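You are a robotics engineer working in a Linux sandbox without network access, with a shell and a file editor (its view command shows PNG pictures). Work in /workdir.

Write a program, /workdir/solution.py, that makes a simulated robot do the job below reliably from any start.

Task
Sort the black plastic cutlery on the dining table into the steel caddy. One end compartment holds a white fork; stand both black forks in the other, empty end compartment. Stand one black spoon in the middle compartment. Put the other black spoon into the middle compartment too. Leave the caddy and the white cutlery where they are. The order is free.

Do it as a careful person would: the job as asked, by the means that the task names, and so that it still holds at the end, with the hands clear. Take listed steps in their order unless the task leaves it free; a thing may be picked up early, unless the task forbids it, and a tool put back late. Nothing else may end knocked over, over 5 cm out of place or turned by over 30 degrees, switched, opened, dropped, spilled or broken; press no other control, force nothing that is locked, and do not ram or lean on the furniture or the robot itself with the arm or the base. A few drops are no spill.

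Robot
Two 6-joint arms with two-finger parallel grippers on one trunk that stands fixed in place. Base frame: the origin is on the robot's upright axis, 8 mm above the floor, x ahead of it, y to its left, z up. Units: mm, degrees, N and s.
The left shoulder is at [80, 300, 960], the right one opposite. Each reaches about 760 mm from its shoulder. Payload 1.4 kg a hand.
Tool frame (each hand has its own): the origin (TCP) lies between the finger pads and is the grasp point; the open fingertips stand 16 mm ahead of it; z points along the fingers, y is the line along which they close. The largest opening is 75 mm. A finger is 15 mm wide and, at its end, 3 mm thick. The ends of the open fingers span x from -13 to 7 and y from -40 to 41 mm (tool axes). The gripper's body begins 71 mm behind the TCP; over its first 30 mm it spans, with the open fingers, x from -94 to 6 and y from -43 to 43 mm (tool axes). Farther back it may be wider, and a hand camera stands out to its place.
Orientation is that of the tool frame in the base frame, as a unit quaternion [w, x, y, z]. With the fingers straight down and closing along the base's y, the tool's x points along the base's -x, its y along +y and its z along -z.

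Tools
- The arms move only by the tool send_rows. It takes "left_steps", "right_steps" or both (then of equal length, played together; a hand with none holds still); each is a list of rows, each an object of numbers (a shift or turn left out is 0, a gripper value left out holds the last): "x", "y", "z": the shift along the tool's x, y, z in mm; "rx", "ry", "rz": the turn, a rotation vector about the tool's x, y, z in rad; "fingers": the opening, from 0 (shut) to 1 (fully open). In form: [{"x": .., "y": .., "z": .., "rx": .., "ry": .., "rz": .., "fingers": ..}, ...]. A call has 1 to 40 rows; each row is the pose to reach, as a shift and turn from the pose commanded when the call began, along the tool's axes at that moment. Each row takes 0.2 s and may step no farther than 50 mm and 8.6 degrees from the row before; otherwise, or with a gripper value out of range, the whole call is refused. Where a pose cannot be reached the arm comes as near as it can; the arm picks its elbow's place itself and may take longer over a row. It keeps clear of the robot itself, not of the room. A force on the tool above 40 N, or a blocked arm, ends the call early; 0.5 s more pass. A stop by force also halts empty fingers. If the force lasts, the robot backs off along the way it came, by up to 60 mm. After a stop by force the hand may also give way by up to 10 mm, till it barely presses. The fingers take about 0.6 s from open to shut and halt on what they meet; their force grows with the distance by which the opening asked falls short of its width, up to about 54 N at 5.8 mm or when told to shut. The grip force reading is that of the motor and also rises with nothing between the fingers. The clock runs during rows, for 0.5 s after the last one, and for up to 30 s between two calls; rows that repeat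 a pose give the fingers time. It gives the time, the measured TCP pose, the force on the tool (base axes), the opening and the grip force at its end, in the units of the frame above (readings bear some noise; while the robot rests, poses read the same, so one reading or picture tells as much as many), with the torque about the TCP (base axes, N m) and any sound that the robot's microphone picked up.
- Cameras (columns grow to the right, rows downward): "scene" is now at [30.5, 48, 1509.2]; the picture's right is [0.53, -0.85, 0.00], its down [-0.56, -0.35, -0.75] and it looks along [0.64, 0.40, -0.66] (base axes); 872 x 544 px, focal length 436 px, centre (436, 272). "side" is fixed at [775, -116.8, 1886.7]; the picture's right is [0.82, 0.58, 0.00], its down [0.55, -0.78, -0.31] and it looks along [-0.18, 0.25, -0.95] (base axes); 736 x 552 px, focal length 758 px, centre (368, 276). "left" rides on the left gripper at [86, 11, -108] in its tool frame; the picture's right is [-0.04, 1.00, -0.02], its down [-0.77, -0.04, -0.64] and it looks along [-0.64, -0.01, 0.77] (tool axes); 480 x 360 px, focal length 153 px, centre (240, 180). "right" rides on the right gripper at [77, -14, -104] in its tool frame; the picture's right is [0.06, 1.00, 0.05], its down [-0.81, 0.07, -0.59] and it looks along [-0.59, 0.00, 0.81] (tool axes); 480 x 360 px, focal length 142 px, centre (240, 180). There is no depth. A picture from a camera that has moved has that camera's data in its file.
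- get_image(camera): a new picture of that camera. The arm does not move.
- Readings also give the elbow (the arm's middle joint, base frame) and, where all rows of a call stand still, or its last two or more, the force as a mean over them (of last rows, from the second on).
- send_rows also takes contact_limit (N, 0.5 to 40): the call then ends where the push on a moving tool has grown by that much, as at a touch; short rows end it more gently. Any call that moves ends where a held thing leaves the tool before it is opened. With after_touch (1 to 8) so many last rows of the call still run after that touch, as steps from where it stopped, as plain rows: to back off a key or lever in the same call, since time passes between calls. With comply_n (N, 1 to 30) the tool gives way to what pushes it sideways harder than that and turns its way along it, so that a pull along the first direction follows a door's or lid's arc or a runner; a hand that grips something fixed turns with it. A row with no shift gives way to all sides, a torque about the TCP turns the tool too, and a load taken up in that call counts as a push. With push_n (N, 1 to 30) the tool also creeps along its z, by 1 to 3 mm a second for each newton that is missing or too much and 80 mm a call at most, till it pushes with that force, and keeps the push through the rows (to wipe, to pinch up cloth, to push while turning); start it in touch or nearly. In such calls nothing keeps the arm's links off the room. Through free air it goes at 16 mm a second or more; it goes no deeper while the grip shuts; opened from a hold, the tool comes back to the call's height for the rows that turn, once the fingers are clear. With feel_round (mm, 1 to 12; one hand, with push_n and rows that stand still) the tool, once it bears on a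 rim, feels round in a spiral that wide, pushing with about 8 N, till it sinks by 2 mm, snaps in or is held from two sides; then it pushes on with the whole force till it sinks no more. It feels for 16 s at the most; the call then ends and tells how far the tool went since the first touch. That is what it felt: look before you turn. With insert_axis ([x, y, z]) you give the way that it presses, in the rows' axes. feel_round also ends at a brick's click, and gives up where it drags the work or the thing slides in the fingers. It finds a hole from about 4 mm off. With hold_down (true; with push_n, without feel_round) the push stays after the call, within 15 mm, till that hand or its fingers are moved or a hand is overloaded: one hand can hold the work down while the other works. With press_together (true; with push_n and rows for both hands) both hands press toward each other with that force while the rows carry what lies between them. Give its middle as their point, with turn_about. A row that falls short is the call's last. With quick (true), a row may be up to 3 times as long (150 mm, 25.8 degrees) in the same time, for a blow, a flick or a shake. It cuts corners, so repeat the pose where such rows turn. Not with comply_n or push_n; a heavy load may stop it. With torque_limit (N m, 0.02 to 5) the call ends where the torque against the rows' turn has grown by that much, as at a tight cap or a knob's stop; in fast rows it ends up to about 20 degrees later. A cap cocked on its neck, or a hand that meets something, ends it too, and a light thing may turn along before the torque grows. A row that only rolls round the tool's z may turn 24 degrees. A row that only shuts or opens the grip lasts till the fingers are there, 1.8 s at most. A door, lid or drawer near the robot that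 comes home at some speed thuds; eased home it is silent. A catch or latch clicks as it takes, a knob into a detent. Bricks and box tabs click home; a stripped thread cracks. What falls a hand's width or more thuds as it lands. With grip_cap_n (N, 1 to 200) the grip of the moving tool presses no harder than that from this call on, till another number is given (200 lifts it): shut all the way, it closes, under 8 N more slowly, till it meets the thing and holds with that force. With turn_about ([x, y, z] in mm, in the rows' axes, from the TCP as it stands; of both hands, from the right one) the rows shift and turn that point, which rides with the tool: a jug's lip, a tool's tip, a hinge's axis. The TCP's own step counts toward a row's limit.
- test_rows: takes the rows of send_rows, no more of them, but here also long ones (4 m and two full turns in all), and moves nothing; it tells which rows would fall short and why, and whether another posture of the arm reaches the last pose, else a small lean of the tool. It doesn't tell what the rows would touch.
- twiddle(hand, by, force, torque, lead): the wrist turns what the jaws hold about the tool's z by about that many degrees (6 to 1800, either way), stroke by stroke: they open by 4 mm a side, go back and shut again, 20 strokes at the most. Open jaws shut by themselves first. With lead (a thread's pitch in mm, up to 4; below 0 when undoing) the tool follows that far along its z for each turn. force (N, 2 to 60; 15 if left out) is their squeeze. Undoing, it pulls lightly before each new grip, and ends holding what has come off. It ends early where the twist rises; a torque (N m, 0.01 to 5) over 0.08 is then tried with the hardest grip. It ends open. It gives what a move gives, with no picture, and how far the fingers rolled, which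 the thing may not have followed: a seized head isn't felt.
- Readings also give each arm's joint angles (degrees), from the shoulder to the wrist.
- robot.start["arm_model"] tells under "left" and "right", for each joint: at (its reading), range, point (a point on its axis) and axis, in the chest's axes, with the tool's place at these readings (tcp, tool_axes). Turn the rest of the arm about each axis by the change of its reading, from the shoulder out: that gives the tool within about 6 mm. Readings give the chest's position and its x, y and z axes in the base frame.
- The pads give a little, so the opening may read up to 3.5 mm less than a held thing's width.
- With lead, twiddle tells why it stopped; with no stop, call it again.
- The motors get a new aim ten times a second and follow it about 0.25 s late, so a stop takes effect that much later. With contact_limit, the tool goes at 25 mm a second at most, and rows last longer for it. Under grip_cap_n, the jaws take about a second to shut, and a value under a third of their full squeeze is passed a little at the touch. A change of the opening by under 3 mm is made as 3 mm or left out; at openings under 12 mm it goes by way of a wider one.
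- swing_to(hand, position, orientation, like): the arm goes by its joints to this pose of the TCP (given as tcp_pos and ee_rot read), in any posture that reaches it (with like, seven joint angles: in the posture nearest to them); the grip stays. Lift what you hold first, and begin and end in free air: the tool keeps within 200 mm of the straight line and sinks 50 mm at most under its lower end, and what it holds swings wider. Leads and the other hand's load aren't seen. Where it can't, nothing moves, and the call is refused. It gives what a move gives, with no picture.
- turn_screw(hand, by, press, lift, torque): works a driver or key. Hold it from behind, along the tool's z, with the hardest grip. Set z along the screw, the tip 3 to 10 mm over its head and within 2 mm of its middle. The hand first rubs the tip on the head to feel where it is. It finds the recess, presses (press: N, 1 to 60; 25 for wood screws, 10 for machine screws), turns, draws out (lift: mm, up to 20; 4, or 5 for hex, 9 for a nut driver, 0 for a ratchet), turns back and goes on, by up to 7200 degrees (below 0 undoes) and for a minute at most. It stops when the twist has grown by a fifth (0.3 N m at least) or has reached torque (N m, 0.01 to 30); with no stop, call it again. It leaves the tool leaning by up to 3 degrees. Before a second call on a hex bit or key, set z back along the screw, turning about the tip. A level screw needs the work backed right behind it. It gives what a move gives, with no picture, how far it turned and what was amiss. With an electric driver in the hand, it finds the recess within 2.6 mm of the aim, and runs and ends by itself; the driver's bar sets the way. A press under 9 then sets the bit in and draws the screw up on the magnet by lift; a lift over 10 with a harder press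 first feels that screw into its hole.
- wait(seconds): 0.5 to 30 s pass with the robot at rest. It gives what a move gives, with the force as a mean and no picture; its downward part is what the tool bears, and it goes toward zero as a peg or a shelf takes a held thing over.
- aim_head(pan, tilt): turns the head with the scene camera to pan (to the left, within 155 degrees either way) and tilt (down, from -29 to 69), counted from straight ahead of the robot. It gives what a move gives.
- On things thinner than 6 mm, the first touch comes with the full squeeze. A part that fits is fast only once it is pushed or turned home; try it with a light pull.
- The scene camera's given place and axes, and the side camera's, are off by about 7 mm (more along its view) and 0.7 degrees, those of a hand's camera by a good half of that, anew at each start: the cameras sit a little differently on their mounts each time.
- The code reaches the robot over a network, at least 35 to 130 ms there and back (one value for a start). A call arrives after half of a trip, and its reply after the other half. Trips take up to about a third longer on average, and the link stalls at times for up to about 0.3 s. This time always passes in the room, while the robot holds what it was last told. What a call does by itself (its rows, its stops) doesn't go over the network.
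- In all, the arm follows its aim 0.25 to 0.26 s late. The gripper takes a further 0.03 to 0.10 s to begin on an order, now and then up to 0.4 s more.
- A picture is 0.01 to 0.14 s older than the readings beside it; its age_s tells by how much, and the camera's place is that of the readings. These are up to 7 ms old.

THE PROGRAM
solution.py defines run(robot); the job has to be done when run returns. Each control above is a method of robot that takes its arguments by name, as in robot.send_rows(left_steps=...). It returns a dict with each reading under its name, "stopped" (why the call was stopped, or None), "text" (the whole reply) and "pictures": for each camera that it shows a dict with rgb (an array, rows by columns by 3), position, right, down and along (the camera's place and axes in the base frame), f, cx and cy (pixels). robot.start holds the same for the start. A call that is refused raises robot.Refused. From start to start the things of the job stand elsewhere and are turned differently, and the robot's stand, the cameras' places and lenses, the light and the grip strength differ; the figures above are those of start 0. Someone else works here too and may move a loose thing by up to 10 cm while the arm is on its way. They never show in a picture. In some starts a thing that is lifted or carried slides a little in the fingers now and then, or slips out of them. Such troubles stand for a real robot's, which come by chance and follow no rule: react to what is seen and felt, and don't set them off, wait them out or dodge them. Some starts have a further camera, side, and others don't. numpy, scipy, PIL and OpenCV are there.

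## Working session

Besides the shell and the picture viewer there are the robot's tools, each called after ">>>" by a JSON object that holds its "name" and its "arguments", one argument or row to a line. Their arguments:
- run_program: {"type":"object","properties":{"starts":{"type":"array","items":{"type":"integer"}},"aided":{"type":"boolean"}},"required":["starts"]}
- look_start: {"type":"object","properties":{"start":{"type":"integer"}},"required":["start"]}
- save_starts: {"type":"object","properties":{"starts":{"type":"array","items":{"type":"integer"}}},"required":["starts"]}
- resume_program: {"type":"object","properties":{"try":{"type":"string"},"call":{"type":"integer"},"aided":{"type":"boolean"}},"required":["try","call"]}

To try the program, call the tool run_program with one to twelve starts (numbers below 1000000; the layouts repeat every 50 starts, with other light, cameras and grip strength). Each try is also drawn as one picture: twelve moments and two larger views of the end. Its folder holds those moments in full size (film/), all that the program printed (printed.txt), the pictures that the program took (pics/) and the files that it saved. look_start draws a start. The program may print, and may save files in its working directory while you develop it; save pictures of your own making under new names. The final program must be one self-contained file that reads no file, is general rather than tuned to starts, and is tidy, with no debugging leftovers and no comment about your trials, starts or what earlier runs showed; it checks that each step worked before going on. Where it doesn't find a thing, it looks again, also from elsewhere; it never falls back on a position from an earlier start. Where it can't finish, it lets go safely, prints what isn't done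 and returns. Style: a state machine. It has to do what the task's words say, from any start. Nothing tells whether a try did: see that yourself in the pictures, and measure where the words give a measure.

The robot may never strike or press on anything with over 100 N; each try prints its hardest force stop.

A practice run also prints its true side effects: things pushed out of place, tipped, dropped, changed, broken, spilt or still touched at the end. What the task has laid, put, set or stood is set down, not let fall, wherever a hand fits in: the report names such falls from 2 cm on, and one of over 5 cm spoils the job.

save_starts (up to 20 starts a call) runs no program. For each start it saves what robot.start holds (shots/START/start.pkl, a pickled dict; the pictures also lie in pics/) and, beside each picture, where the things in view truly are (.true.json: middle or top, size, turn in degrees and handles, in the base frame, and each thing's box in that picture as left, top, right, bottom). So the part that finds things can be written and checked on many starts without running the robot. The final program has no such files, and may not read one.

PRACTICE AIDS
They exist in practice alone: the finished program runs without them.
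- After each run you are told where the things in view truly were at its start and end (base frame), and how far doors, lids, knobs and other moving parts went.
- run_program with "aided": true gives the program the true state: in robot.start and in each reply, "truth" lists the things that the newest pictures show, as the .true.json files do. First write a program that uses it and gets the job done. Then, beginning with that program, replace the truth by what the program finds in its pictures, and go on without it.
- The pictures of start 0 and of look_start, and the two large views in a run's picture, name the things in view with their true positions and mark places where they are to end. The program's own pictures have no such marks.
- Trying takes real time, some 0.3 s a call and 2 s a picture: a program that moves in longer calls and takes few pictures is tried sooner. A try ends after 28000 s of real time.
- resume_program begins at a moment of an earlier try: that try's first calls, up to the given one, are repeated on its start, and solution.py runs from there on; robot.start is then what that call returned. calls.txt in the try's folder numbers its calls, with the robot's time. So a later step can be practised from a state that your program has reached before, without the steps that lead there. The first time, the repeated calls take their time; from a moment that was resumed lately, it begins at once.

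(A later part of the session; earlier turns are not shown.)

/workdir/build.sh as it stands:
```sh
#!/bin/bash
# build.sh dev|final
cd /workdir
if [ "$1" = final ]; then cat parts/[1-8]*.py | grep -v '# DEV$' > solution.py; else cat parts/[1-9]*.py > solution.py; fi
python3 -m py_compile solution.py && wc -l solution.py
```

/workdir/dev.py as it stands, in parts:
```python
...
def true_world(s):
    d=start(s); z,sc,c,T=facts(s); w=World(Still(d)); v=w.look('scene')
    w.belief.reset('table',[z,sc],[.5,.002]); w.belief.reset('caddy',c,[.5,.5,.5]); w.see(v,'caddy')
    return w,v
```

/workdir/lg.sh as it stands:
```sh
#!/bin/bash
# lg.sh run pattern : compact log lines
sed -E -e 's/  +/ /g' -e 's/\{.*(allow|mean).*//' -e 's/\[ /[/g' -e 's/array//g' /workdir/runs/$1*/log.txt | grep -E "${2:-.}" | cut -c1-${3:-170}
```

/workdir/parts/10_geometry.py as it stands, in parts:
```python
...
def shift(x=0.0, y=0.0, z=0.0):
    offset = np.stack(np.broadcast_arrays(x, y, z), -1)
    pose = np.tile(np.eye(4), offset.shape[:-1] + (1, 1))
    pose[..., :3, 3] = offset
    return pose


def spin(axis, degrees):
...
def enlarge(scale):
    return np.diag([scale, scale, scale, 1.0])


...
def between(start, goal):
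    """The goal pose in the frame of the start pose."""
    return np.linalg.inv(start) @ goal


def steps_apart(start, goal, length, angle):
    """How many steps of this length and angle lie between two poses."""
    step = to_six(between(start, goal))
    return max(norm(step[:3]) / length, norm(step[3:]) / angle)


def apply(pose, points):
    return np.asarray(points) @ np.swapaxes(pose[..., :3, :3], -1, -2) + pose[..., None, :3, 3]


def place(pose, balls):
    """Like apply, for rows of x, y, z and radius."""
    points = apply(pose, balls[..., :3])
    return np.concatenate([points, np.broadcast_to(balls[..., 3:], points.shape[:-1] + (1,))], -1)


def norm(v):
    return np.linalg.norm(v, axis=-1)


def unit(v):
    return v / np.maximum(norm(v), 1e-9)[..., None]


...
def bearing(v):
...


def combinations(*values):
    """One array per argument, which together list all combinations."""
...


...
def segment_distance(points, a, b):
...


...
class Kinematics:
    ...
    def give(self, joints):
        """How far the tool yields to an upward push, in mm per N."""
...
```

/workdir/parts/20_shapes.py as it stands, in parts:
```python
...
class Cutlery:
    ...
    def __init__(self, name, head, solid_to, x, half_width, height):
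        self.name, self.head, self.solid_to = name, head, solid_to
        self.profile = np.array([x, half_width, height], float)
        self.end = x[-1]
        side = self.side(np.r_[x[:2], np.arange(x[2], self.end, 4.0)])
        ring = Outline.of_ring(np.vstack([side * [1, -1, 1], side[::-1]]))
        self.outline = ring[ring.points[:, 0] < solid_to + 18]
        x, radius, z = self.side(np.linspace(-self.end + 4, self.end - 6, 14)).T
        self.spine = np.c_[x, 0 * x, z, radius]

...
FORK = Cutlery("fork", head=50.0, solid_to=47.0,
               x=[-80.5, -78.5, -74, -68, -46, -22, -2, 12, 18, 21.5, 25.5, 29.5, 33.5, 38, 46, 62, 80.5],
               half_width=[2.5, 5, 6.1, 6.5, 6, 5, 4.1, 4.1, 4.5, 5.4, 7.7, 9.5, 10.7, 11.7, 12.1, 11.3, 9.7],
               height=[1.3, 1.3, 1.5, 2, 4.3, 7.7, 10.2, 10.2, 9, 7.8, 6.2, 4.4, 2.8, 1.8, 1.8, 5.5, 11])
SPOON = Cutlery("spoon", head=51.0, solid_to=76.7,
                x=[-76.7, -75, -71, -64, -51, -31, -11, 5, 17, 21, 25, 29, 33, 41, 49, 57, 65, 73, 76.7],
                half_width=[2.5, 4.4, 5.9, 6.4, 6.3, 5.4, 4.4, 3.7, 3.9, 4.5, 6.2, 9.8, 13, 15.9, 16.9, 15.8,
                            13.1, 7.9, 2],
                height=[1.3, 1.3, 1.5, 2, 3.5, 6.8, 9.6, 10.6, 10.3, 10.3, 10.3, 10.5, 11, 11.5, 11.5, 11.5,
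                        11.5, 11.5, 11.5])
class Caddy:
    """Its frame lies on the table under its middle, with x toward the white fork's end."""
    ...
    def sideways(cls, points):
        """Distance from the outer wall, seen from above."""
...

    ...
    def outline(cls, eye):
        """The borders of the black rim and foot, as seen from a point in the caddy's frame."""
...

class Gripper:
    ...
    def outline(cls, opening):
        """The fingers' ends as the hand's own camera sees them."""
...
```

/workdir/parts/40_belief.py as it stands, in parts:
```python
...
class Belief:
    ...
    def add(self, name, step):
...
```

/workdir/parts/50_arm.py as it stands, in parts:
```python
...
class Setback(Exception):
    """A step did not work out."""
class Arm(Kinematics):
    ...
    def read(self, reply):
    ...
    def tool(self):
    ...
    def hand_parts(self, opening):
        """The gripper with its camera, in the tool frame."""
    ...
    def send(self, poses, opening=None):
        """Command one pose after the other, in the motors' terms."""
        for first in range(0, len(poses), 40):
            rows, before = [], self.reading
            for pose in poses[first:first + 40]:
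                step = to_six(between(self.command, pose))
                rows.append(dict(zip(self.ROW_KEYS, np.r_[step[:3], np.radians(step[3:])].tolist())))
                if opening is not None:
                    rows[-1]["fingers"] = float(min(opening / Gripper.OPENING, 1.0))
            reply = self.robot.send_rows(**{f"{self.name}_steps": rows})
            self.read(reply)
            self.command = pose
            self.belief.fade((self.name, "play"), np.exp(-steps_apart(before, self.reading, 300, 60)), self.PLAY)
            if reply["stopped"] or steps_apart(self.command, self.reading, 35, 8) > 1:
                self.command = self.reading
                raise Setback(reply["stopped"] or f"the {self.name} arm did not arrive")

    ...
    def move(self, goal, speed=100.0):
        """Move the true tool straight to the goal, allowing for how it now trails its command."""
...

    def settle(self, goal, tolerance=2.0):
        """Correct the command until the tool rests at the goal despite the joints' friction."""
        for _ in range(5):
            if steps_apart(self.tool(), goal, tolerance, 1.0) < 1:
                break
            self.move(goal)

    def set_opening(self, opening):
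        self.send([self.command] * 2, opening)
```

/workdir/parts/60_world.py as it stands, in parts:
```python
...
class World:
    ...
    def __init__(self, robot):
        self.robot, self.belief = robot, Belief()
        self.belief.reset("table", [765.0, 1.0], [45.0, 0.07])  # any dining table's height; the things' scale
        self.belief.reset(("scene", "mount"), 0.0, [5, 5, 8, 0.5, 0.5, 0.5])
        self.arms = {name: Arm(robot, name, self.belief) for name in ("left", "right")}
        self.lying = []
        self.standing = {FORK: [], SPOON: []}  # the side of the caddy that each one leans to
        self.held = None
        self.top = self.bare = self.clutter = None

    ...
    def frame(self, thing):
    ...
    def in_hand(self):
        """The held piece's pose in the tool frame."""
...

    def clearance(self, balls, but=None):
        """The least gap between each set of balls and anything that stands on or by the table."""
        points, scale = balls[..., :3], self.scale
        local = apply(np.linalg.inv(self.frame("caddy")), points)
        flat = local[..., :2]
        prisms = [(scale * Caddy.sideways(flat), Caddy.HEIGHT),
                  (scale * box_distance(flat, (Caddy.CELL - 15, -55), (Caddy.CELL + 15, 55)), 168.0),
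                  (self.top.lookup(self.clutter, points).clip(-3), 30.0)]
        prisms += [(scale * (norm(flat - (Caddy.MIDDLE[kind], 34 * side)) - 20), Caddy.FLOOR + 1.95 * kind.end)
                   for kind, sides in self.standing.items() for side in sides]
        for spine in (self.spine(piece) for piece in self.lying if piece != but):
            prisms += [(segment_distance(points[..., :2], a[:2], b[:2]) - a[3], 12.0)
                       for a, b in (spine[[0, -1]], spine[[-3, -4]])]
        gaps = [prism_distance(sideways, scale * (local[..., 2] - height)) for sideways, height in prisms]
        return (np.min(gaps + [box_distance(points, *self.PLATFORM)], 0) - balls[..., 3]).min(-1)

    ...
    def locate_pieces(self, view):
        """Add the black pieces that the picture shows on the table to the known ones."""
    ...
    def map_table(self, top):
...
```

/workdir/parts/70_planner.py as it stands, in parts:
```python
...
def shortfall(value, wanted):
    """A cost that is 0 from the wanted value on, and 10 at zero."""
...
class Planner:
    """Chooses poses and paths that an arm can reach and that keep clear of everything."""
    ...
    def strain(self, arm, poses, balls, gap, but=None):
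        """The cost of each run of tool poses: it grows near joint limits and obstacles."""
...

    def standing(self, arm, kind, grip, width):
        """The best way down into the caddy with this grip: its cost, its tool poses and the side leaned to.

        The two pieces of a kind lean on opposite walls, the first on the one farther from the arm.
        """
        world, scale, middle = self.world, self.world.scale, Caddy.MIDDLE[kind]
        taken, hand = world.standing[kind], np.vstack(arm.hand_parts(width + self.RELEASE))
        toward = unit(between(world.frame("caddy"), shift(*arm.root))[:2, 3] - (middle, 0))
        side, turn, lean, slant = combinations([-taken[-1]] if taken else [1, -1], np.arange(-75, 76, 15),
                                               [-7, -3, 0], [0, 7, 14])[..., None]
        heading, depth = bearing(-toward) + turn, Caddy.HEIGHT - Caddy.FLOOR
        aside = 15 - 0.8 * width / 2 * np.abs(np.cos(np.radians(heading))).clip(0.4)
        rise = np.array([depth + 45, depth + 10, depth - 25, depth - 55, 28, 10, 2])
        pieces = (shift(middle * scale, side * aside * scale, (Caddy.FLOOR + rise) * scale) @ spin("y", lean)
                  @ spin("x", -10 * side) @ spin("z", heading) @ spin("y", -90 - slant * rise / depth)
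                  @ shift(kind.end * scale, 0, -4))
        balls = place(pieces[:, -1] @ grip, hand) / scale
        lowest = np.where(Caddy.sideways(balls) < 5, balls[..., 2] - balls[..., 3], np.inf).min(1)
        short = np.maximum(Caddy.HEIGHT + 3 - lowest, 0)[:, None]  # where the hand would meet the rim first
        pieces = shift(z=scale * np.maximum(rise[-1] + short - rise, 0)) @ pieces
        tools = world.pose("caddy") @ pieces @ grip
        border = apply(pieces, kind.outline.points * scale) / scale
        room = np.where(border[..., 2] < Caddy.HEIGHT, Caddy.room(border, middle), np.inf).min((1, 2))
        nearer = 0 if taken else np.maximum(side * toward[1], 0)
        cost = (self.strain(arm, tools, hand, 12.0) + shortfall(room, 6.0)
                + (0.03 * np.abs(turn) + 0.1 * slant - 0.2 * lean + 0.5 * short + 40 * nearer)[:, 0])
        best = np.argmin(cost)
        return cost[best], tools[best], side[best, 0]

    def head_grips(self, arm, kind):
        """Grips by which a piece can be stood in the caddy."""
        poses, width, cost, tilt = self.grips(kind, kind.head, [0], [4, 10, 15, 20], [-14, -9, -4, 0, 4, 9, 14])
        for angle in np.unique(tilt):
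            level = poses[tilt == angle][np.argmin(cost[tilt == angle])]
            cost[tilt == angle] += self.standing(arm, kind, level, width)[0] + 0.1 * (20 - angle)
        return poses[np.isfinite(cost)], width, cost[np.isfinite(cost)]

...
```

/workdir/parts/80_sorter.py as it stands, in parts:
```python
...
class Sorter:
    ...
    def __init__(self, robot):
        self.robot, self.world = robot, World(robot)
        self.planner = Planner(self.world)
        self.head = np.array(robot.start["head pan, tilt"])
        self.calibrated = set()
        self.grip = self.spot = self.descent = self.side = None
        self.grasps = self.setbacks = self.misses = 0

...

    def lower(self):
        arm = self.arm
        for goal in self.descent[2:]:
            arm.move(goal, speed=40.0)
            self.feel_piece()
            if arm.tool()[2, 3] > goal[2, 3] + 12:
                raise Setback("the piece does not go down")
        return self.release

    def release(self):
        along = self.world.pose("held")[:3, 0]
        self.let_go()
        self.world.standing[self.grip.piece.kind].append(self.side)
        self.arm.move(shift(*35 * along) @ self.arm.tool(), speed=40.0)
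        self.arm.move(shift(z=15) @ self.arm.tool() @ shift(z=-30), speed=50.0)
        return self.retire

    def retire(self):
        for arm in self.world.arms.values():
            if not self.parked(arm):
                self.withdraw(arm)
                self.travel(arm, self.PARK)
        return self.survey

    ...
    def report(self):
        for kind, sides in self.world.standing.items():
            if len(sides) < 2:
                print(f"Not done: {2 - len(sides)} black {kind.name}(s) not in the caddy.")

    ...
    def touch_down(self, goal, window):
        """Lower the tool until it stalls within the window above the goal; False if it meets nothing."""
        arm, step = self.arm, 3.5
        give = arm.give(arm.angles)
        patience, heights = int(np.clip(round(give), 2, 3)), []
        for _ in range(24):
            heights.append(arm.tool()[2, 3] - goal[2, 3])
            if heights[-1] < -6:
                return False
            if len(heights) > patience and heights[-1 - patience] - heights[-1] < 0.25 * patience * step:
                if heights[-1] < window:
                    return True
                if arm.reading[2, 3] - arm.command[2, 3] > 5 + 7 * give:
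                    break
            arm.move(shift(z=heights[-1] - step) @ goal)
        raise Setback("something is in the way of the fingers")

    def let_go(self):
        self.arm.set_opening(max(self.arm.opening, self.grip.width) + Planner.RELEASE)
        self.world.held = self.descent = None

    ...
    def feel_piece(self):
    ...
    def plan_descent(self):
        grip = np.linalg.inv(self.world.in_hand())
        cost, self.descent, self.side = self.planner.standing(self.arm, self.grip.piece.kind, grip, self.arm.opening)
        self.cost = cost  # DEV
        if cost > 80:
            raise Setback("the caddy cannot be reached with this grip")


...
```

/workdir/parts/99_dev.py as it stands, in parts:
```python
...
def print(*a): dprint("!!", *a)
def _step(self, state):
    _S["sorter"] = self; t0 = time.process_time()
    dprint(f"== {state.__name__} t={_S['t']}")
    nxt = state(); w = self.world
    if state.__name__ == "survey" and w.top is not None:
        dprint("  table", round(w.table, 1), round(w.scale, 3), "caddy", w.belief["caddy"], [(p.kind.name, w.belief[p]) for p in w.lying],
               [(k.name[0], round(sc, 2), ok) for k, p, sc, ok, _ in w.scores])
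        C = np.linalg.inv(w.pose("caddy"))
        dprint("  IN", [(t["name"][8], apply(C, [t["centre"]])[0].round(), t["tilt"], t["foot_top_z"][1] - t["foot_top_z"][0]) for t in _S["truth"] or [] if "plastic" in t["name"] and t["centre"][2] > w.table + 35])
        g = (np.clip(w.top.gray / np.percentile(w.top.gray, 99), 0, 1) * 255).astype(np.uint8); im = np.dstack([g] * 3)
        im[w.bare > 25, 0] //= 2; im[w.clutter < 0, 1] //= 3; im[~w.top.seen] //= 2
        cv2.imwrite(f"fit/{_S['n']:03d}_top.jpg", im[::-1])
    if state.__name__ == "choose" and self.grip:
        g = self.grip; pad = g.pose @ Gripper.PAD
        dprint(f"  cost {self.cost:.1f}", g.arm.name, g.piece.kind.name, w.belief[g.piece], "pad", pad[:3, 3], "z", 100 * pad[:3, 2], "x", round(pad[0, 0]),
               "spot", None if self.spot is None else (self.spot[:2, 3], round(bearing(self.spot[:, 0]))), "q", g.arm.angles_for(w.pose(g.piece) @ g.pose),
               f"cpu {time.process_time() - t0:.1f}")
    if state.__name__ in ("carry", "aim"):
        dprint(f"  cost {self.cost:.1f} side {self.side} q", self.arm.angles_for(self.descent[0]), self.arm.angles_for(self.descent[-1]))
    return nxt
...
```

```bash
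cd /workdir && python3 - <<'EOF'
p='parts/70_planner.py'; s=open(p).read()
i=s.index('    def standing('); j=s.index('    def head_grips')
s=s[:i]+'''    def seats(self, kind, heading, lean, side):
        """Poses in the caddy's frame, at scale 1, of a piece that leans flat into a corner of its compartment.

        They are given for the tip of the handle; the cost prefers corners that the piece falls into.
        """
        poses = (shift(Caddy.MIDDLE[kind], 0, Caddy.FLOOR) @ spin("x", -3 * side) @ spin("z", heading)
                 @ spin("y", lean - 90))
        x, half_width, z = kind.side(Caddy.HEIGHT - Caddy.FLOOR - kind.end) - kind.tip
        at_rim = apply(poses, [(x, half_width, z), (x, -half_width, z), (x, 0, -kind.tip[2])])
        shifts = combinations(np.arange(-14, 15, 1.0), np.arange(-24, 25, 1.0), [0]).T
        fits = Caddy.room(at_rim[:, None] + shifts[:, None], Caddy.MIDDLE[kind]).min(-1) > 3
        falling = unit(poses[:, :3, 0] * [1, 1, 0])
        corner = np.c_[falling[:, 0], side, 0 * side]
        poses[:, :3, 3] += shifts[np.argmax(np.where(fits, corner @ shifts.T, -np.inf), 1)]
        return poses, shortfall(side * falling[:, 1] + 0.2, 0.6)

    def standing(self, arm, kind, grip, width):
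        """The best way down into the caddy with this grip: its cost and its tool poses."""
        world, scale = self.world, self.world.scale
        hand = np.vstack(arm.hand_parts(width + self.RELEASE))
        away = unit((Caddy.MIDDLE[kind], 0) - between(world.frame("caddy"), shift(*arm.root))[:2, 3])
        taken = [np.sign(head[:, 1].mean()) for head in world.standing[kind]]
        side, turn, lean = combinations([-taken[-1]] if taken else [1, -1], np.arange(-75, 76, 15), [-7, 7])
        seats, cost = self.seats(kind, bearing(away) + turn, lean, side)
        cost += 0.03 * np.abs(turn)
        if not taken:  # the first piece leaves the nearer corner to the second
            cost += 2 * (1 - unit(seats[:, :2, 0]) @ away)
        depth, slants = Caddy.HEIGHT - Caddy.FLOOR, np.array([0, 7, 14])
        rise = np.array([depth + 45, depth + 12, depth - 22, depth - 55, 28, 10, 1])
        pieces = shift(z=rise) @ seats[:, None, None] @ spin("y", -np.outer(slants, rise) / depth) @ shift(*-kind.tip)
        pieces, cost = pieces.reshape(-1, len(rise), 4, 4), np.add.outer(cost, 0.1 * slants).ravel()
        border = apply(pieces, kind.outline.points)
        room = np.where(border[..., 2] < Caddy.HEIGHT, Caddy.room(border, Caddy.MIDDLE[kind]), np.inf).min((1, 2))
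        tools = enlarge(scale) @ pieces @ enlarge(1 / scale) @ grip
        balls = place(tools[:, -1], hand) / scale
        lowest = np.where(Caddy.sideways(balls) < 5, balls[..., 2] - balls[..., 3], np.inf).min(1)
        short = np.maximum(Caddy.HEIGHT + 3 - lowest, 0)  # where the hand would meet the rim first
        tools = world.pose("caddy") @ shift(z=np.maximum(rise[-1] + short[:, None] - rise, 0)) @ tools
        cost += self.strain(arm, tools, hand, 10.0) + shortfall(room + 3, 6.0) + 0.6 * short
        return cost.min(), tools[np.argmin(cost)]

'''+s[j:]
open(p,'w').write(s)
p='parts/20_shapes.py'; s=open(p).read()
s=s.replace("        self.end = x[-1]\n","        self.end, self.tip = x[-1], np.array([x[0], 0, 3.0])\n")
open(p,'w').write(s)
p='parts/60_world.py'; s=open(p).read()
s=s.replace("# the side of the caddy that each one leans to","# the two sides of each one's head, in the caddy's frame")
s=s.replace('''        prisms += [(scale * (norm(flat - (Caddy.MIDDLE[kind], 34 * side)) - 20), Caddy.FLOOR + 1.95 * kind.end)
                   for kind, sides in self.standing.items() for side in sides]''','''        prisms += [(scale * (segment_distance(flat, *head) - 8), Caddy.FLOOR + 1.95 * kind.end)
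                   for kind, heads in self.standing.items() for head in heads]''')
s=s.replace('''    def clearance(self''','''    def stand(self):
        """Note where the held piece stands in the caddy."""
        kind = self.held.piece.kind
        head = kind.side(kind.head + 8) * [[1, 0.8, 0.7], [1, -0.8, 0.7]]
        self.standing[kind].append(apply(between(self.frame("caddy"), self.frame("held")), head)[:, :2])

    def clearance(self''')
open(p,'w').write(s)
p='parts/50_arm.py'; s=open(p).read()
i=s.index('    def settle('); j=s.index('    def set_opening')
s=s[:i]+'''    def settle(self, goal, tolerance):
        """Correct the command until the tool rests at the goal despite friction; the height matters less."""
        self.move(goal)
        for _ in range(4):
            level = shift(z=np.clip(self.tool()[2, 3] - goal[2, 3], -7, 7)) @ goal
            if steps_apart(self.tool(), level, tolerance, 1.2) < 1:
                break
            self.move(level)

    def held_up(self):
        """Whether the tool stays farther above its command than friction accounts for."""
        return self.reading[2, 3] - self.command[2, 3] > 8 + 3 * self.give(self.angles)

'''+s[j:]
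s=s.replace("steps_apart(self.command, self.reading, 35, 8)","steps_apart(self.command, self.reading, 50, 10)")
open(p,'w').write(s)
p='parts/80_sorter.py'; s=open(p).read()
i=s.index('    def lower('); j=s.index('    def retire(')
s=s[:i]+'''    def lower(self):
        arm, seat = self.arm, self.descent[-1]
        for goal in (*self.descent[2:], seat, seat):
            if arm.held_up() or arm.tool()[2, 3] < seat[2, 3] + 1.5:
                break
            arm.move(goal, speed=40.0)
            self.feel_piece()
        if arm.tool()[2, 3] > seat[2, 3] + 14:
            raise Setback(f"the {self.grip.piece.kind.name} does not go down")
        return self.release

    def release(self):
        along = self.world.pose("held")[:3, 0]
        self.world.stand()
        self.let_go()
        self.arm.move(shift(*35 * along) @ self.arm.tool(), speed=40.0)
        self.arm.move(shift(z=15) @ self.arm.tool() @ shift(z=-30), speed=50.0)
        return self.retire

'''+s[j:]
s=s.replace("self.descent = self.side = None","self.descent = None").replace("cost, self.descent, self.side =","cost, self.descent =")
s=s.replace("if arm.reading[2, 3] - arm.command[2, 3] > 5 + 7 * give:","if arm.held_up():")
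s=s.replace('''        give = arm.give(arm.angles)
        patience, heights = int(np.clip(round(give), 2, 3)), []''','''        patience, heights = int(np.clip(round(arm.give(arm.angles)), 2, 3)), []''')
s=s.replace("for kind, sides in self.world.standing.items():\n            if len(sides) < 2:","for kind, heads in self.world.standing.items():\n            if len(heads) < 2:").replace("{2 - len(sides)}","{2 - len(heads)}")
open(p,'w').write(s)
p='parts/99_dev.py'; s=open(p).read()
s=s.replace('''side {self.side} q",''','''seat", 100 * between(w.pose("caddy"), self.descent[-1] @ w.in_hand())[:2, 0], "head", round(bearing(between(w.pose("caddy"), self.descent[-1])[:, 2])), "q",''')
open(p,'w').write(s)
EOF
timeout 500 python3 - <<'EOF'
exec(open('dev.py').read())
for s in (0,2,4,5,7,20,29):
    w,v=true_world(s); top=w.locate_pieces(v); w.map_table(top); P=Planner(w); o=[]; t0=time.time()
    for kind in (SPOON,SPOON,FORK,FORK):
        best=[]
        for arm in w.arms.values():
            poses,width,cost=P.head_grips(arm,kind)
            if len(cost): best.append((cost.min(),arm,poses[np.argmin(cost)],width))
        c,arm,pose,width=min(best,key=lambda b:b[0]); c2,path=P.standing(arm,kind,pose,width)
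        F=between(w.frame('caddy'),path[-1]@np.linalg.inv(pose)@enlarge(w.scale)); head=kind.side(kind.head+8)*[[1,.8,.7],[1,-.8,.7]]
        w.standing[kind].append(apply(F,head)[:,:2])
        o.append(f'{arm.name[0]} {c2:.0f} a{np.degrees(np.arcsin(-pose[0,2])):.0f} h{bearing(-F[:,2]):.0f} {apply(F,head).mean(0)[:2].round()} |')
    print(s,*o,f'{time.time()-t0:.0f}s')
EOF
bash build.sh dev
```

```text
0 l 9 a20 h-1 [-23. -23.] | l 12 a15 h-15 [-19.  23.] | l 4 a15 h-1 [-35.  27.] | l 1 a20 h-1 [-80. -24.] | 3s
2 l 8 a20 h-27 [-16.  24.] | l 14 a10 h-13 [-20. -23.] | l 3 a15 h-15 [-35.  26.] | r 2 a15 h2 [-79. -25.] | 3s
4 l 4 a15 h-10 [ 18. -24.] | l 5 a20 h-25 [-16.  24.] | l 1 a20 h-27 [-37. -29.] | l 2 a20 h-27 [-79.  29.] | 9s
5 l 7 a15 h-21 [-18.  24.] | l 13 a4 h-6 [-22. -23.] | l 4 a10 h-8 [-35.  26.] | l 2 a20 h-8 [-77. -25.] | 2s
7 l 4 a20 h-3 [ 18. -23.] | l 5 a20 h-18 [-18.  24.] | l 1 a20 h-20 [-35. -28.] | l 2 a20 h-20 [-79.  28.] | 8s
20 l 7 a20 h1 [-23.  23.] | l 11 a15 h16 [-19. -23.] | l 4 a20 h2 [-80.  24.] | l 1 a20 h1 [-81. -24.] | 3s
29 l 9 a20 h-17 [-19.  24.] | l 11 a10 h-3 [-23. -23.] | l 4 a15 h-19 [-35.  26.] | l 1 a15 h-4 [-79. -24.] | 2s
1395 solution.py
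```

>>> {"name": "run_program", "arguments": {
  "starts": [0,4,7,13],
  "aided": true
}}

```text
start 0: the program ran to its end; ended at 478 s after 329 calls; force stops 0; side effects: none; picture: runs/013_start0/film.png
truly, at the start (base frame, mm): plastic fork middle [664.0, 0.0, 800.0], turned -31.0 degrees; left caddy compartment top [762.0, 179.0, 804.0], turned -9.0 degrees; plastic fork middle [630.0, 155.0, 800.0], turned 87.0 degrees; plastic spoon middle [770.0, 310.0, 800.0], turned -164.0 degrees; middle caddy compartment top [819.0, 170.0, 804.0], turned -9.0 degrees; plastic spoon middle [547.0, 365.0, 800.0], turned 102.0 degrees; plastic fork middle [787.0, -119.0, 800.0], turned 91.0 degrees; cutlery caddy middle [819.0, 170.0, 856.0], turned -9.0 degrees
truly, at the end (base frame, mm): plastic fork middle [737.0, 164.0, 883.0], turned -178.0 degrees; left caddy compartment top [761.0, 179.0, 804.0], turned -9.0 degrees; plastic fork middle [775.0, 205.0, 884.0], turned 26.0 degrees; plastic spoon middle [807.0, 154.0, 873.0], turned -175.0 degrees; middle caddy compartment top [818.0, 171.0, 804.0], turned -9.0 degrees; plastic spoon middle [804.0, 195.0, 879.0], turned 150.0 degrees

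start 4: the program ran to its end; ended at 298 s after 190 calls; force stops 0; side effects: none; picture: runs/013_start4/film.png
truly, at the start (base frame, mm): plastic fork middle [274.0, -280.0, 745.0], turned -105.0 degrees; left caddy compartment top [493.0, -99.0, 749.0], turned -15.0 degrees; plastic fork middle [362.0, -103.0, 745.0], turned -139.0 degrees; plastic spoon middle [488.0, 116.0, 745.0], turned -41.0 degrees; middle caddy compartment top [548.0, -114.0, 749.0], turned -15.0 degrees; plastic spoon middle [308.0, 89.0, 745.0], turned 133.0 degrees; plastic fork middle [502.0, -367.0, 745.0], turned 86.0 degrees; plastic fork middle [521.0, -344.0, 743.0], turned 89.0 degrees; plastic fork middle [536.0, -341.0, 751.0], turned 61.0 degrees; plastic spoon middle [541.0, -375.0, 751.0], turned 62.0 degrees; plastic fork middle [549.0, -339.0, 745.0], turned 83.0 degrees; plastic spoon middle [579.0, -346.0, 750.0], turned 107.0 degrees; plastic spoon middle [596.0, -303.0, 745.0], turned 96.0 degrees; plastic fork middle [575.0, -403.0, 745.0], turned 94.0 degrees; cutlery caddy middle [548.0, -114.0, 800.0], turned -15.0 degrees; plastic fork middle [599.0, -409.0, 748.0], turned 71.0 degrees
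truly, at the end (base frame, mm): plastic fork middle [518.0, -80.0, 828.0], turned 32.0 degrees; left caddy compartment top [493.0, -99.0, 749.0], turned -15.0 degrees; plastic fork middle [468.0, -115.0, 826.0], turned 178.0 degrees; plastic spoon middle [534.0, -132.0, 817.0], turned 168.0 degrees; middle caddy compartment top [548.0, -114.0, 749.0], turned -15.0 degrees; plastic spoon middle [561.0, -95.0, 819.0], turned -11.0 degrees

start 7: the program ran to its end; ended at 318 s after 203 calls; force stops 0; side effects: none; picture: runs/013_start7/film.png
truly, at the start (base frame, mm): plastic fork middle [460.0, -119.0, 753.0], turned 31.0 degrees; left caddy compartment top [540.0, 126.0, 757.0], turned 0.0 degrees; plastic fork middle [479.0, 40.0, 753.0], turned -89.0 degrees; plastic spoon middle [430.0, 302.0, 753.0], turned -45.0 degrees; middle caddy compartment top [598.0, 126.0, 757.0], turned 0.0 degrees; plastic spoon middle [327.0, 293.0, 753.0], turned -90.0 degrees; plastic fork middle [589.0, -168.0, 753.0], turned 98.0 degrees; cutlery caddy middle [598.0, 126.0, 809.0], turned 0.0 degrees; plastic fork middle [603.0, -142.0, 751.0], turned 101.0 degrees; plastic fork middle [618.0, -135.0, 759.0], turned 72.0 degrees; plastic spoon middle [630.0, -168.0, 759.0], turned 73.0 degrees; plastic fork middle [655.0, 147.0, 834.0], turned 91.0 degrees; plastic fork middle [630.0, -131.0, 753.0], turned 95.0 degrees; plastic fork middle [668.0, -189.0, 753.0], turned 106.0 degrees; small flowered vase middle [594.0, 529.0, 782.0], turned -4.0 degrees; plastic spoon middle [661.0, -131.0, 758.0], turned 119.0 degrees
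truly, at the end (base frame, mm): plastic fork middle [559.0, 103.0, 836.0], turned -33.0 degrees; left caddy compartment top [540.0, 126.0, 757.0], turned 0.0 degrees; plastic fork middle [558.0, 152.0, 835.0], turned 53.0 degrees; plastic spoon middle [605.0, 145.0, 827.0], turned 7.0 degrees; middle caddy compartment top [598.0, 126.0, 757.0], turned 0.0 degrees; plastic spoon middle [620.0, 101.0, 832.0], turned 15.0 degrees

start 13: the program ran to its end; ended at 462 s after 306 calls; force stops 0; side effects: none; picture: runs/013_start13/film.png
truly, at the start (base frame, mm): plastic fork middle [453.0, -449.0, 791.0], turned -68.0 degrees; left caddy compartment top [634.0, -491.0, 794.0], turned -34.0 degrees; plastic fork middle [508.0, -428.0, 791.0], turned 134.0 degrees; plastic spoon middle [764.0, -370.0, 791.0], turned -155.0 degrees; middle caddy compartment top [681.0, -523.0, 794.0], turned -34.0 degrees; plastic spoon middle [516.0, -241.0, 791.0], turned -136.0 degrees; cutlery caddy middle [681.0, -523.0, 845.0], turned -34.0 degrees; plastic fork middle [443.0, -677.0, 791.0], turned 44.0 degrees; plastic fork middle [474.0, -673.0, 789.0], turned 47.0 degrees; plastic fork middle [489.0, -682.0, 796.0], turned 18.0 degrees; plastic fork middle [500.0, -690.0, 791.0], turned 40.0 degrees; plastic fork middle [740.0, -537.0, 870.0], turned 65.0 degrees; plastic spoon middle [468.0, -712.0, 795.0], turned 19.0 degrees; plastic spoon middle [519.0, -716.0, 795.0], turned 65.0 degrees; plastic spoon middle [562.0, -695.0, 791.0], turned 54.0 degrees
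truly, at the end (base frame, mm): plastic fork middle [638.0, -524.0, 872.0], turned -48.0 degrees; left caddy compartment top [634.0, -491.0, 794.0], turned -34.0 degrees; plastic fork middle [634.0, -472.0, 864.0], turned 139.0 degrees; plastic spoon middle [685.0, -505.0, 863.0], turned 137.0 degrees; middle caddy compartment top [681.0, -523.0, 794.0], turned -34.0 degrees; plastic spoon middle [679.0, -538.0, 862.0], turned -52.0 degrees
```

```bash
cd /workdir; cat runs/013_start0/printed.txt | head -3; for s in 0 4 7 13; do echo "--- $s"; bash lg.sh 013_start$s/ '!!|IN |END|stopped|sound|pad' 215; done
```

```text
--- 0
--- 4
--- 7
--- 13sed: can't read /workdir/runs/013_start0/*/log.txt: No such file or directory
sed: can't read /workdir/runs/013_start4/*/log.txt: No such file or directory
sed: can't read /workdir/runs/013_start7/*/log.txt: No such file or directory
sed: can't read /workdir/runs/013_start13/*/log.txt: No such file or directory
```

```bash
cd /workdir && cat > lg.sh <<'EOF'
#!/bin/bash
# lg.sh NNN_startS pattern width : compact log lines
sed -E -e 's/  +/ /g' -e 's/\[ /[/g' -e 's/array//g' -e "s/[()']//g" -e 's/\. ?([] ])/\1/g' /workdir/runs/$1/log.txt | grep -E "${2:-.}" | cut -c1-${3:-170}
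EOF
cat > sm.sh <<'EOF'
#!/bin/bash
# sm.sh NNN : summary of a batch
cd /workdir
for d in $(ls -d runs/$1_start* | sort -V); do n=$(basename $d); echo "--- $n $(bash lg.sh $n END)"; bash lg.sh $n '!!|sound' 200 | uniq -c | head -${2:-12}; bash lg.sh $n 'IN \[.+\]' 200 | tail -1; done
EOF
bash sm.sh 013; for s in 0 13; do bash lg.sh 013_start$s 'pad|seat' 150; done
```

```text
--- 013_start0 END cpu 75 grasps 10 setbacks 2
      1 !! lift: stopped in row 3 left hand: the held thing left the tool; the commanded pose is now the measured one
      1 !! carry: stopped in row 7 left hand: the held thing left the tool; the commanded pose is now the measured one
 IN [f, [-79., -14., 86], 100, 161.0, f, [-48., 32., 87], 83, 163.0, s, [-9., -13., 76], 113, 148.0, s, [-18., 27., 82], 101, 155.0]
--- 013_start4 END cpu 57 grasps 5 setbacks 0
 IN [f, [-39., 23., 89], 75, 159.0, f, [-78., -24., 87], 102, 159.0, s, [-10., -23., 78], 113, 145.0, s, [7., 20., 80], 61, 139.0]
--- 013_start7 END cpu 66 grasps 6 setbacks 1
      1 !! approach: the spoon is not where it was
 IN [f, [-38., -18., 87], 73, 157.0, f, [-39., 31., 86], 74, 159.0, s, [8., 24., 78], 61, 142.0, s, [23., -20., 83], 74, 151.0]
--- 013_start13 END cpu 91 grasps 10 setbacks 3
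      3 !! lift: the fingers have no hold of the spoon
 IN [f, [-30., -21., 89], 75, 156.0, f, [-63., 19., 81], 115, 147.0, s, [-2., 21., 80], 61, 137.0, s, [12., -10., 79], 61, 139.0]
 cost 9.0 left spoon [563.9 370.5 102.1] pad [52 0 8.4] z [-17.4 0 -98.5] x -1 spot None q [21.8 69.2 41.8 70.7 9.9 -80.2] cpu 0.4
 cost 9.2 left spoon [551.5 364.1 102.1] pad [50.8 0 8.5] z [-34.2 0 -94] x -1 spot None q [24.2 67.5 44.9 72.3 18.6 -74.3] cpu 0.5
 cost 7.2 seat [-12.3 5.5] head -1 q [-8.1 52.8 48 -7 0.1 1.6] [-8.1 67.6 44.3 -8.5 0.6 2]
 cost 7.8 seat [-12.3 5.5] head -1 q [-8.2 53 47.2 -5.9 -0.2 1.5] [-8.2 67.8 43.5 -7.3 0.4 2]
 cost 46.1 left spoon [765.1 301.8 -164] pad [50.1 0 15.8] z [-70.7 14.7 -69.2] x 1 spot [579.4, 319], -105 q [-0.7 66.1 50.7 17.8 -4.4 -17.3] cpu 0.5
 cost 12.7 left spoon [594.5 323.8 -118.2] pad [50.2 0 8.5] z [-25.9 0 -96.6] x -1 spot None q [-11.5 55 66.8 54.3 -15.2 110.2] cpu 0.3
 cost 9.8 seat [-11.9 -8.1] head 13 q [-17.6 57.2 43.8 -11.3 -22.5 4.7] [-16.7 72.6 38 -10.5 -21.8 0.9]
 cost 9.7 seat [-11.9 -8.1] head 13 q [-17.7 57.2 43.6 -10.9 -22.8 4.6] [-16.7 72.7 37.8 -10.1 -22 0.8]
 cost 23.2 left fork [629.4 151.6 86.5] pad [4.9 0 10.2] z [0 -42.3 -90.6] x -1 spot [581.8, 241.3], 105 q [-11.3 56 66 33.7 -4.4 -94] cpu 1.7
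 cost 4.4 left fork [577.7 241.7 106.1] pad [49.4 0 8.4] z [-17.4 0 -98.5] x -1 spot None q [6.6 57.4 60.7 60.7 8.7 -96.7] cpu 1.0
 cost 4.0 seat [-12.2 -4.9] head 0 q [-13.9 41.2 65 -11.4 -6.1 7.4] [-13.9 52 82.5 -39.8 -6.1 7.4]
 cost 3.9 seat [12.1 4.9] head -1 q [-7.8 48.8 47.6 2.3 0.5 2] [-7.8 63.4 46.7 -1.6 0.9 2.6]
 cost 28.2 left fork [662.1 -4 -30.7] pad [-29.6 0 12] z [70.7 0 -70.7] x -1 spot [529.6, 266.4], -90 q [-26.1 64.1 54.6 16.8 2.1 6.2] cpu 0.9
 cost 2.0 left fork [531.3 262.5 -87.7] pad [49.4 0 8.4] z [-17.4 0 -98.5] x -1 spot None q [-18.7 64.3 47.3 72.4 -10.5 71.8] cpu 0.6
 cost 2.6 left fork [535.2 259.8 -81.5] pad [49.3 0 8.2] z [-7 0 -99.8] x -1 spot None q [-16.5 66.8 41 74.4 -4.9 67.9] cpu 0.6
 cost 18.6 left fork [577.8 206.7 -62.5] pad [4.9 0 10.8] z [37.5 0 -92.7] x -1 spot [530 , 215.7], 90 q [-8.7 59.9 52.8 54.5 16.4 54.8] cpu 1.0
 cost 1.6 left fork [530.9 216.6 90.4] pad [49.3 0 8.5] z [-34.2 0 -94] x -1 spot None q [7.5 56.4 66 60.7 18.6 -79.4] cpu 0.6
 cost 1.7 seat [-12.2 -5] head 1 q [-13.9 45.2 50.7 7.3 -6.3 6.7] [-14 50.7 76.5 -24.1 -6.3 6.7]
 cost 1.9 seat [-12.2 -5] head 1 q [-14 45.6 49.2 9 -6.7 6.5] [-14 50.7 75.9 -22.8 -6.7 6.5]
 cost 18.3 right spoon [517.9 -249.1 -136.1] pad [5 0 8] z [-0 0 -100] x 1 spot [559.1, -309.4], -105 q [9 60 60.2 59.8 -0 -34.9] cpu 2.0
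 cost 18.2 right spoon [508.6 -241.4 -135.7] pad [4.9 0 8] z [-0 0 -100] x 1 spot [559.1, -309.4], -105 q [9.8 57.4 61.5 60.1 -0.3 -32.5] cpu 1.9
 cost 4.9 right spoon [557.7 -308.3 -105.3] pad [49.3 0 8.5] z [-34.2 0 -94] x -1 spot None q [-18.6 59.5 62.5 58.2 -20.6 88.3] cpu 1.2
 cost 5.6 seat [12.1 -5.3] head 0 q [-18 35.4 67.7 3.3 15.9 8.3] [-19.3 50.1 68.7 -2.6 13.1 10.3]
 cost 5.6 seat [12.1 -5.3] head 0 q [-18.2 36.1 65 6.9 15.1 8.6] [-19.5 50.7 66.3 0.9 12.3 10.4]
 cost 45.1 right spoon [754.8 -367.1 -154.8] pad [4.8 0 13.6] z [-70.7 40.6 -57.9] x 1 spot [596.6, -261.4], -105 q [-3.6 72 49.3 3.3 0.3 -42.4] cpu 0
 cost 51.7 right spoon [758.7 -374.9 -159.5] pad [4.8 0 13.6] z [-70.7 40.6 -57.9] x 1 spot [597.2, -262], -105 q [-3.4 74.7 43.8 6.1 4.2 -39.6] cpu 0
 cost 68.7 right spoon [751.2 -378.3 -162.5] pad [4.8 0 13.7] z [-70.7 29.9 -64.1] x 1 spot [597.2, -262.6], -105 q [-5.3 76 37.2 15.6 -0.7 -31.5] cpu
 cost 26.9 right spoon [699.1 -356.4 166.3] pad [4.8 0 12] z [-70.7 0 -70.7] x 1 spot [570.9, -262.9], -105 q [-4.2 63.1 58.9 12.3 5.9 8.7] cpu 0.9
 cost 5.5 right spoon [571.1 -254.8 -113.1] pad [49.3 0 8.5] z [-34.2 0 -94] x -1 spot None q [-12.1 52.7 76 45.8 -21.1 103.5] cpu 0.6
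 cost 4.7 seat [-12.2 5.3] head -3 q [-11.1 33.4 79.4 -15.5 25.7 1.4] [-10.9 47.1 93.4 -43.2 25.9 1.4]
 cost 5.0 seat [-12.2 5.3] head -3 q [-11 33.1 80.9 -17.6 25.7 0.9] [-10.8 47.2 94.3 -45.2 25.9 1]
 cost 3.3 right fork [448.2 -451.1 -67.2] pad [48.4 0 8.2] z [-7 0 -99.8] x -1 spot None q [-30.4 61.7 53.8 66.6 -4.2 38.1] cpu 1.5
 cost 0.9 seat [12.2 -5] head 2 q [-18.1 24.4 89.8 -15.5 13.5 6.8] [-18 38.7 105.3 -45.2 13.6 6.8]
 cost 0.9 seat [12.2 -5] head 2 q [-18.2 24.5 88.7 -13.5 13.5 7] [-18 38.3 104.7 -43.4 13.6 7]
 cost 14.9 right fork [502.7 -428.3 133.4] pad [4.8 0 8] z [-0 0 -100] x 1 spot [491.7, -419.2], 90 q [-19 60.1 55.7 63.1 -1.7 29.1] cpu 1.5
 cost 2.3 right fork [488.6 -415.9 91.7] pad [48.2 0 8.5] z [-34.2 0 -94] x -1 spot None q [3.6 46.4 87.4 45.9 18.3 -86.5] cpu 1.2
 cost 2.1 seat [-12.2 5] head 2 q [-9.9 20.6 93.4 -12.1 21.9 4.3] [-9.7 34.9 109.9 -42.8 22 4.3]
 cost 2.0 seat [-12.2 5] head 2 q [-9.9 20.5 93.7 -12.4 21.6 4.3] [-9.8 34.8 110.1 -43.1 21.7 4.3]
 cost 2.0 right fork [1215.8 40 3.4] pad [48.2 0 8.5] z [-34.2 0 -94] x -1 spot None q [14.5 nan nan nan -5.4 11.6] cpu 3.0
```

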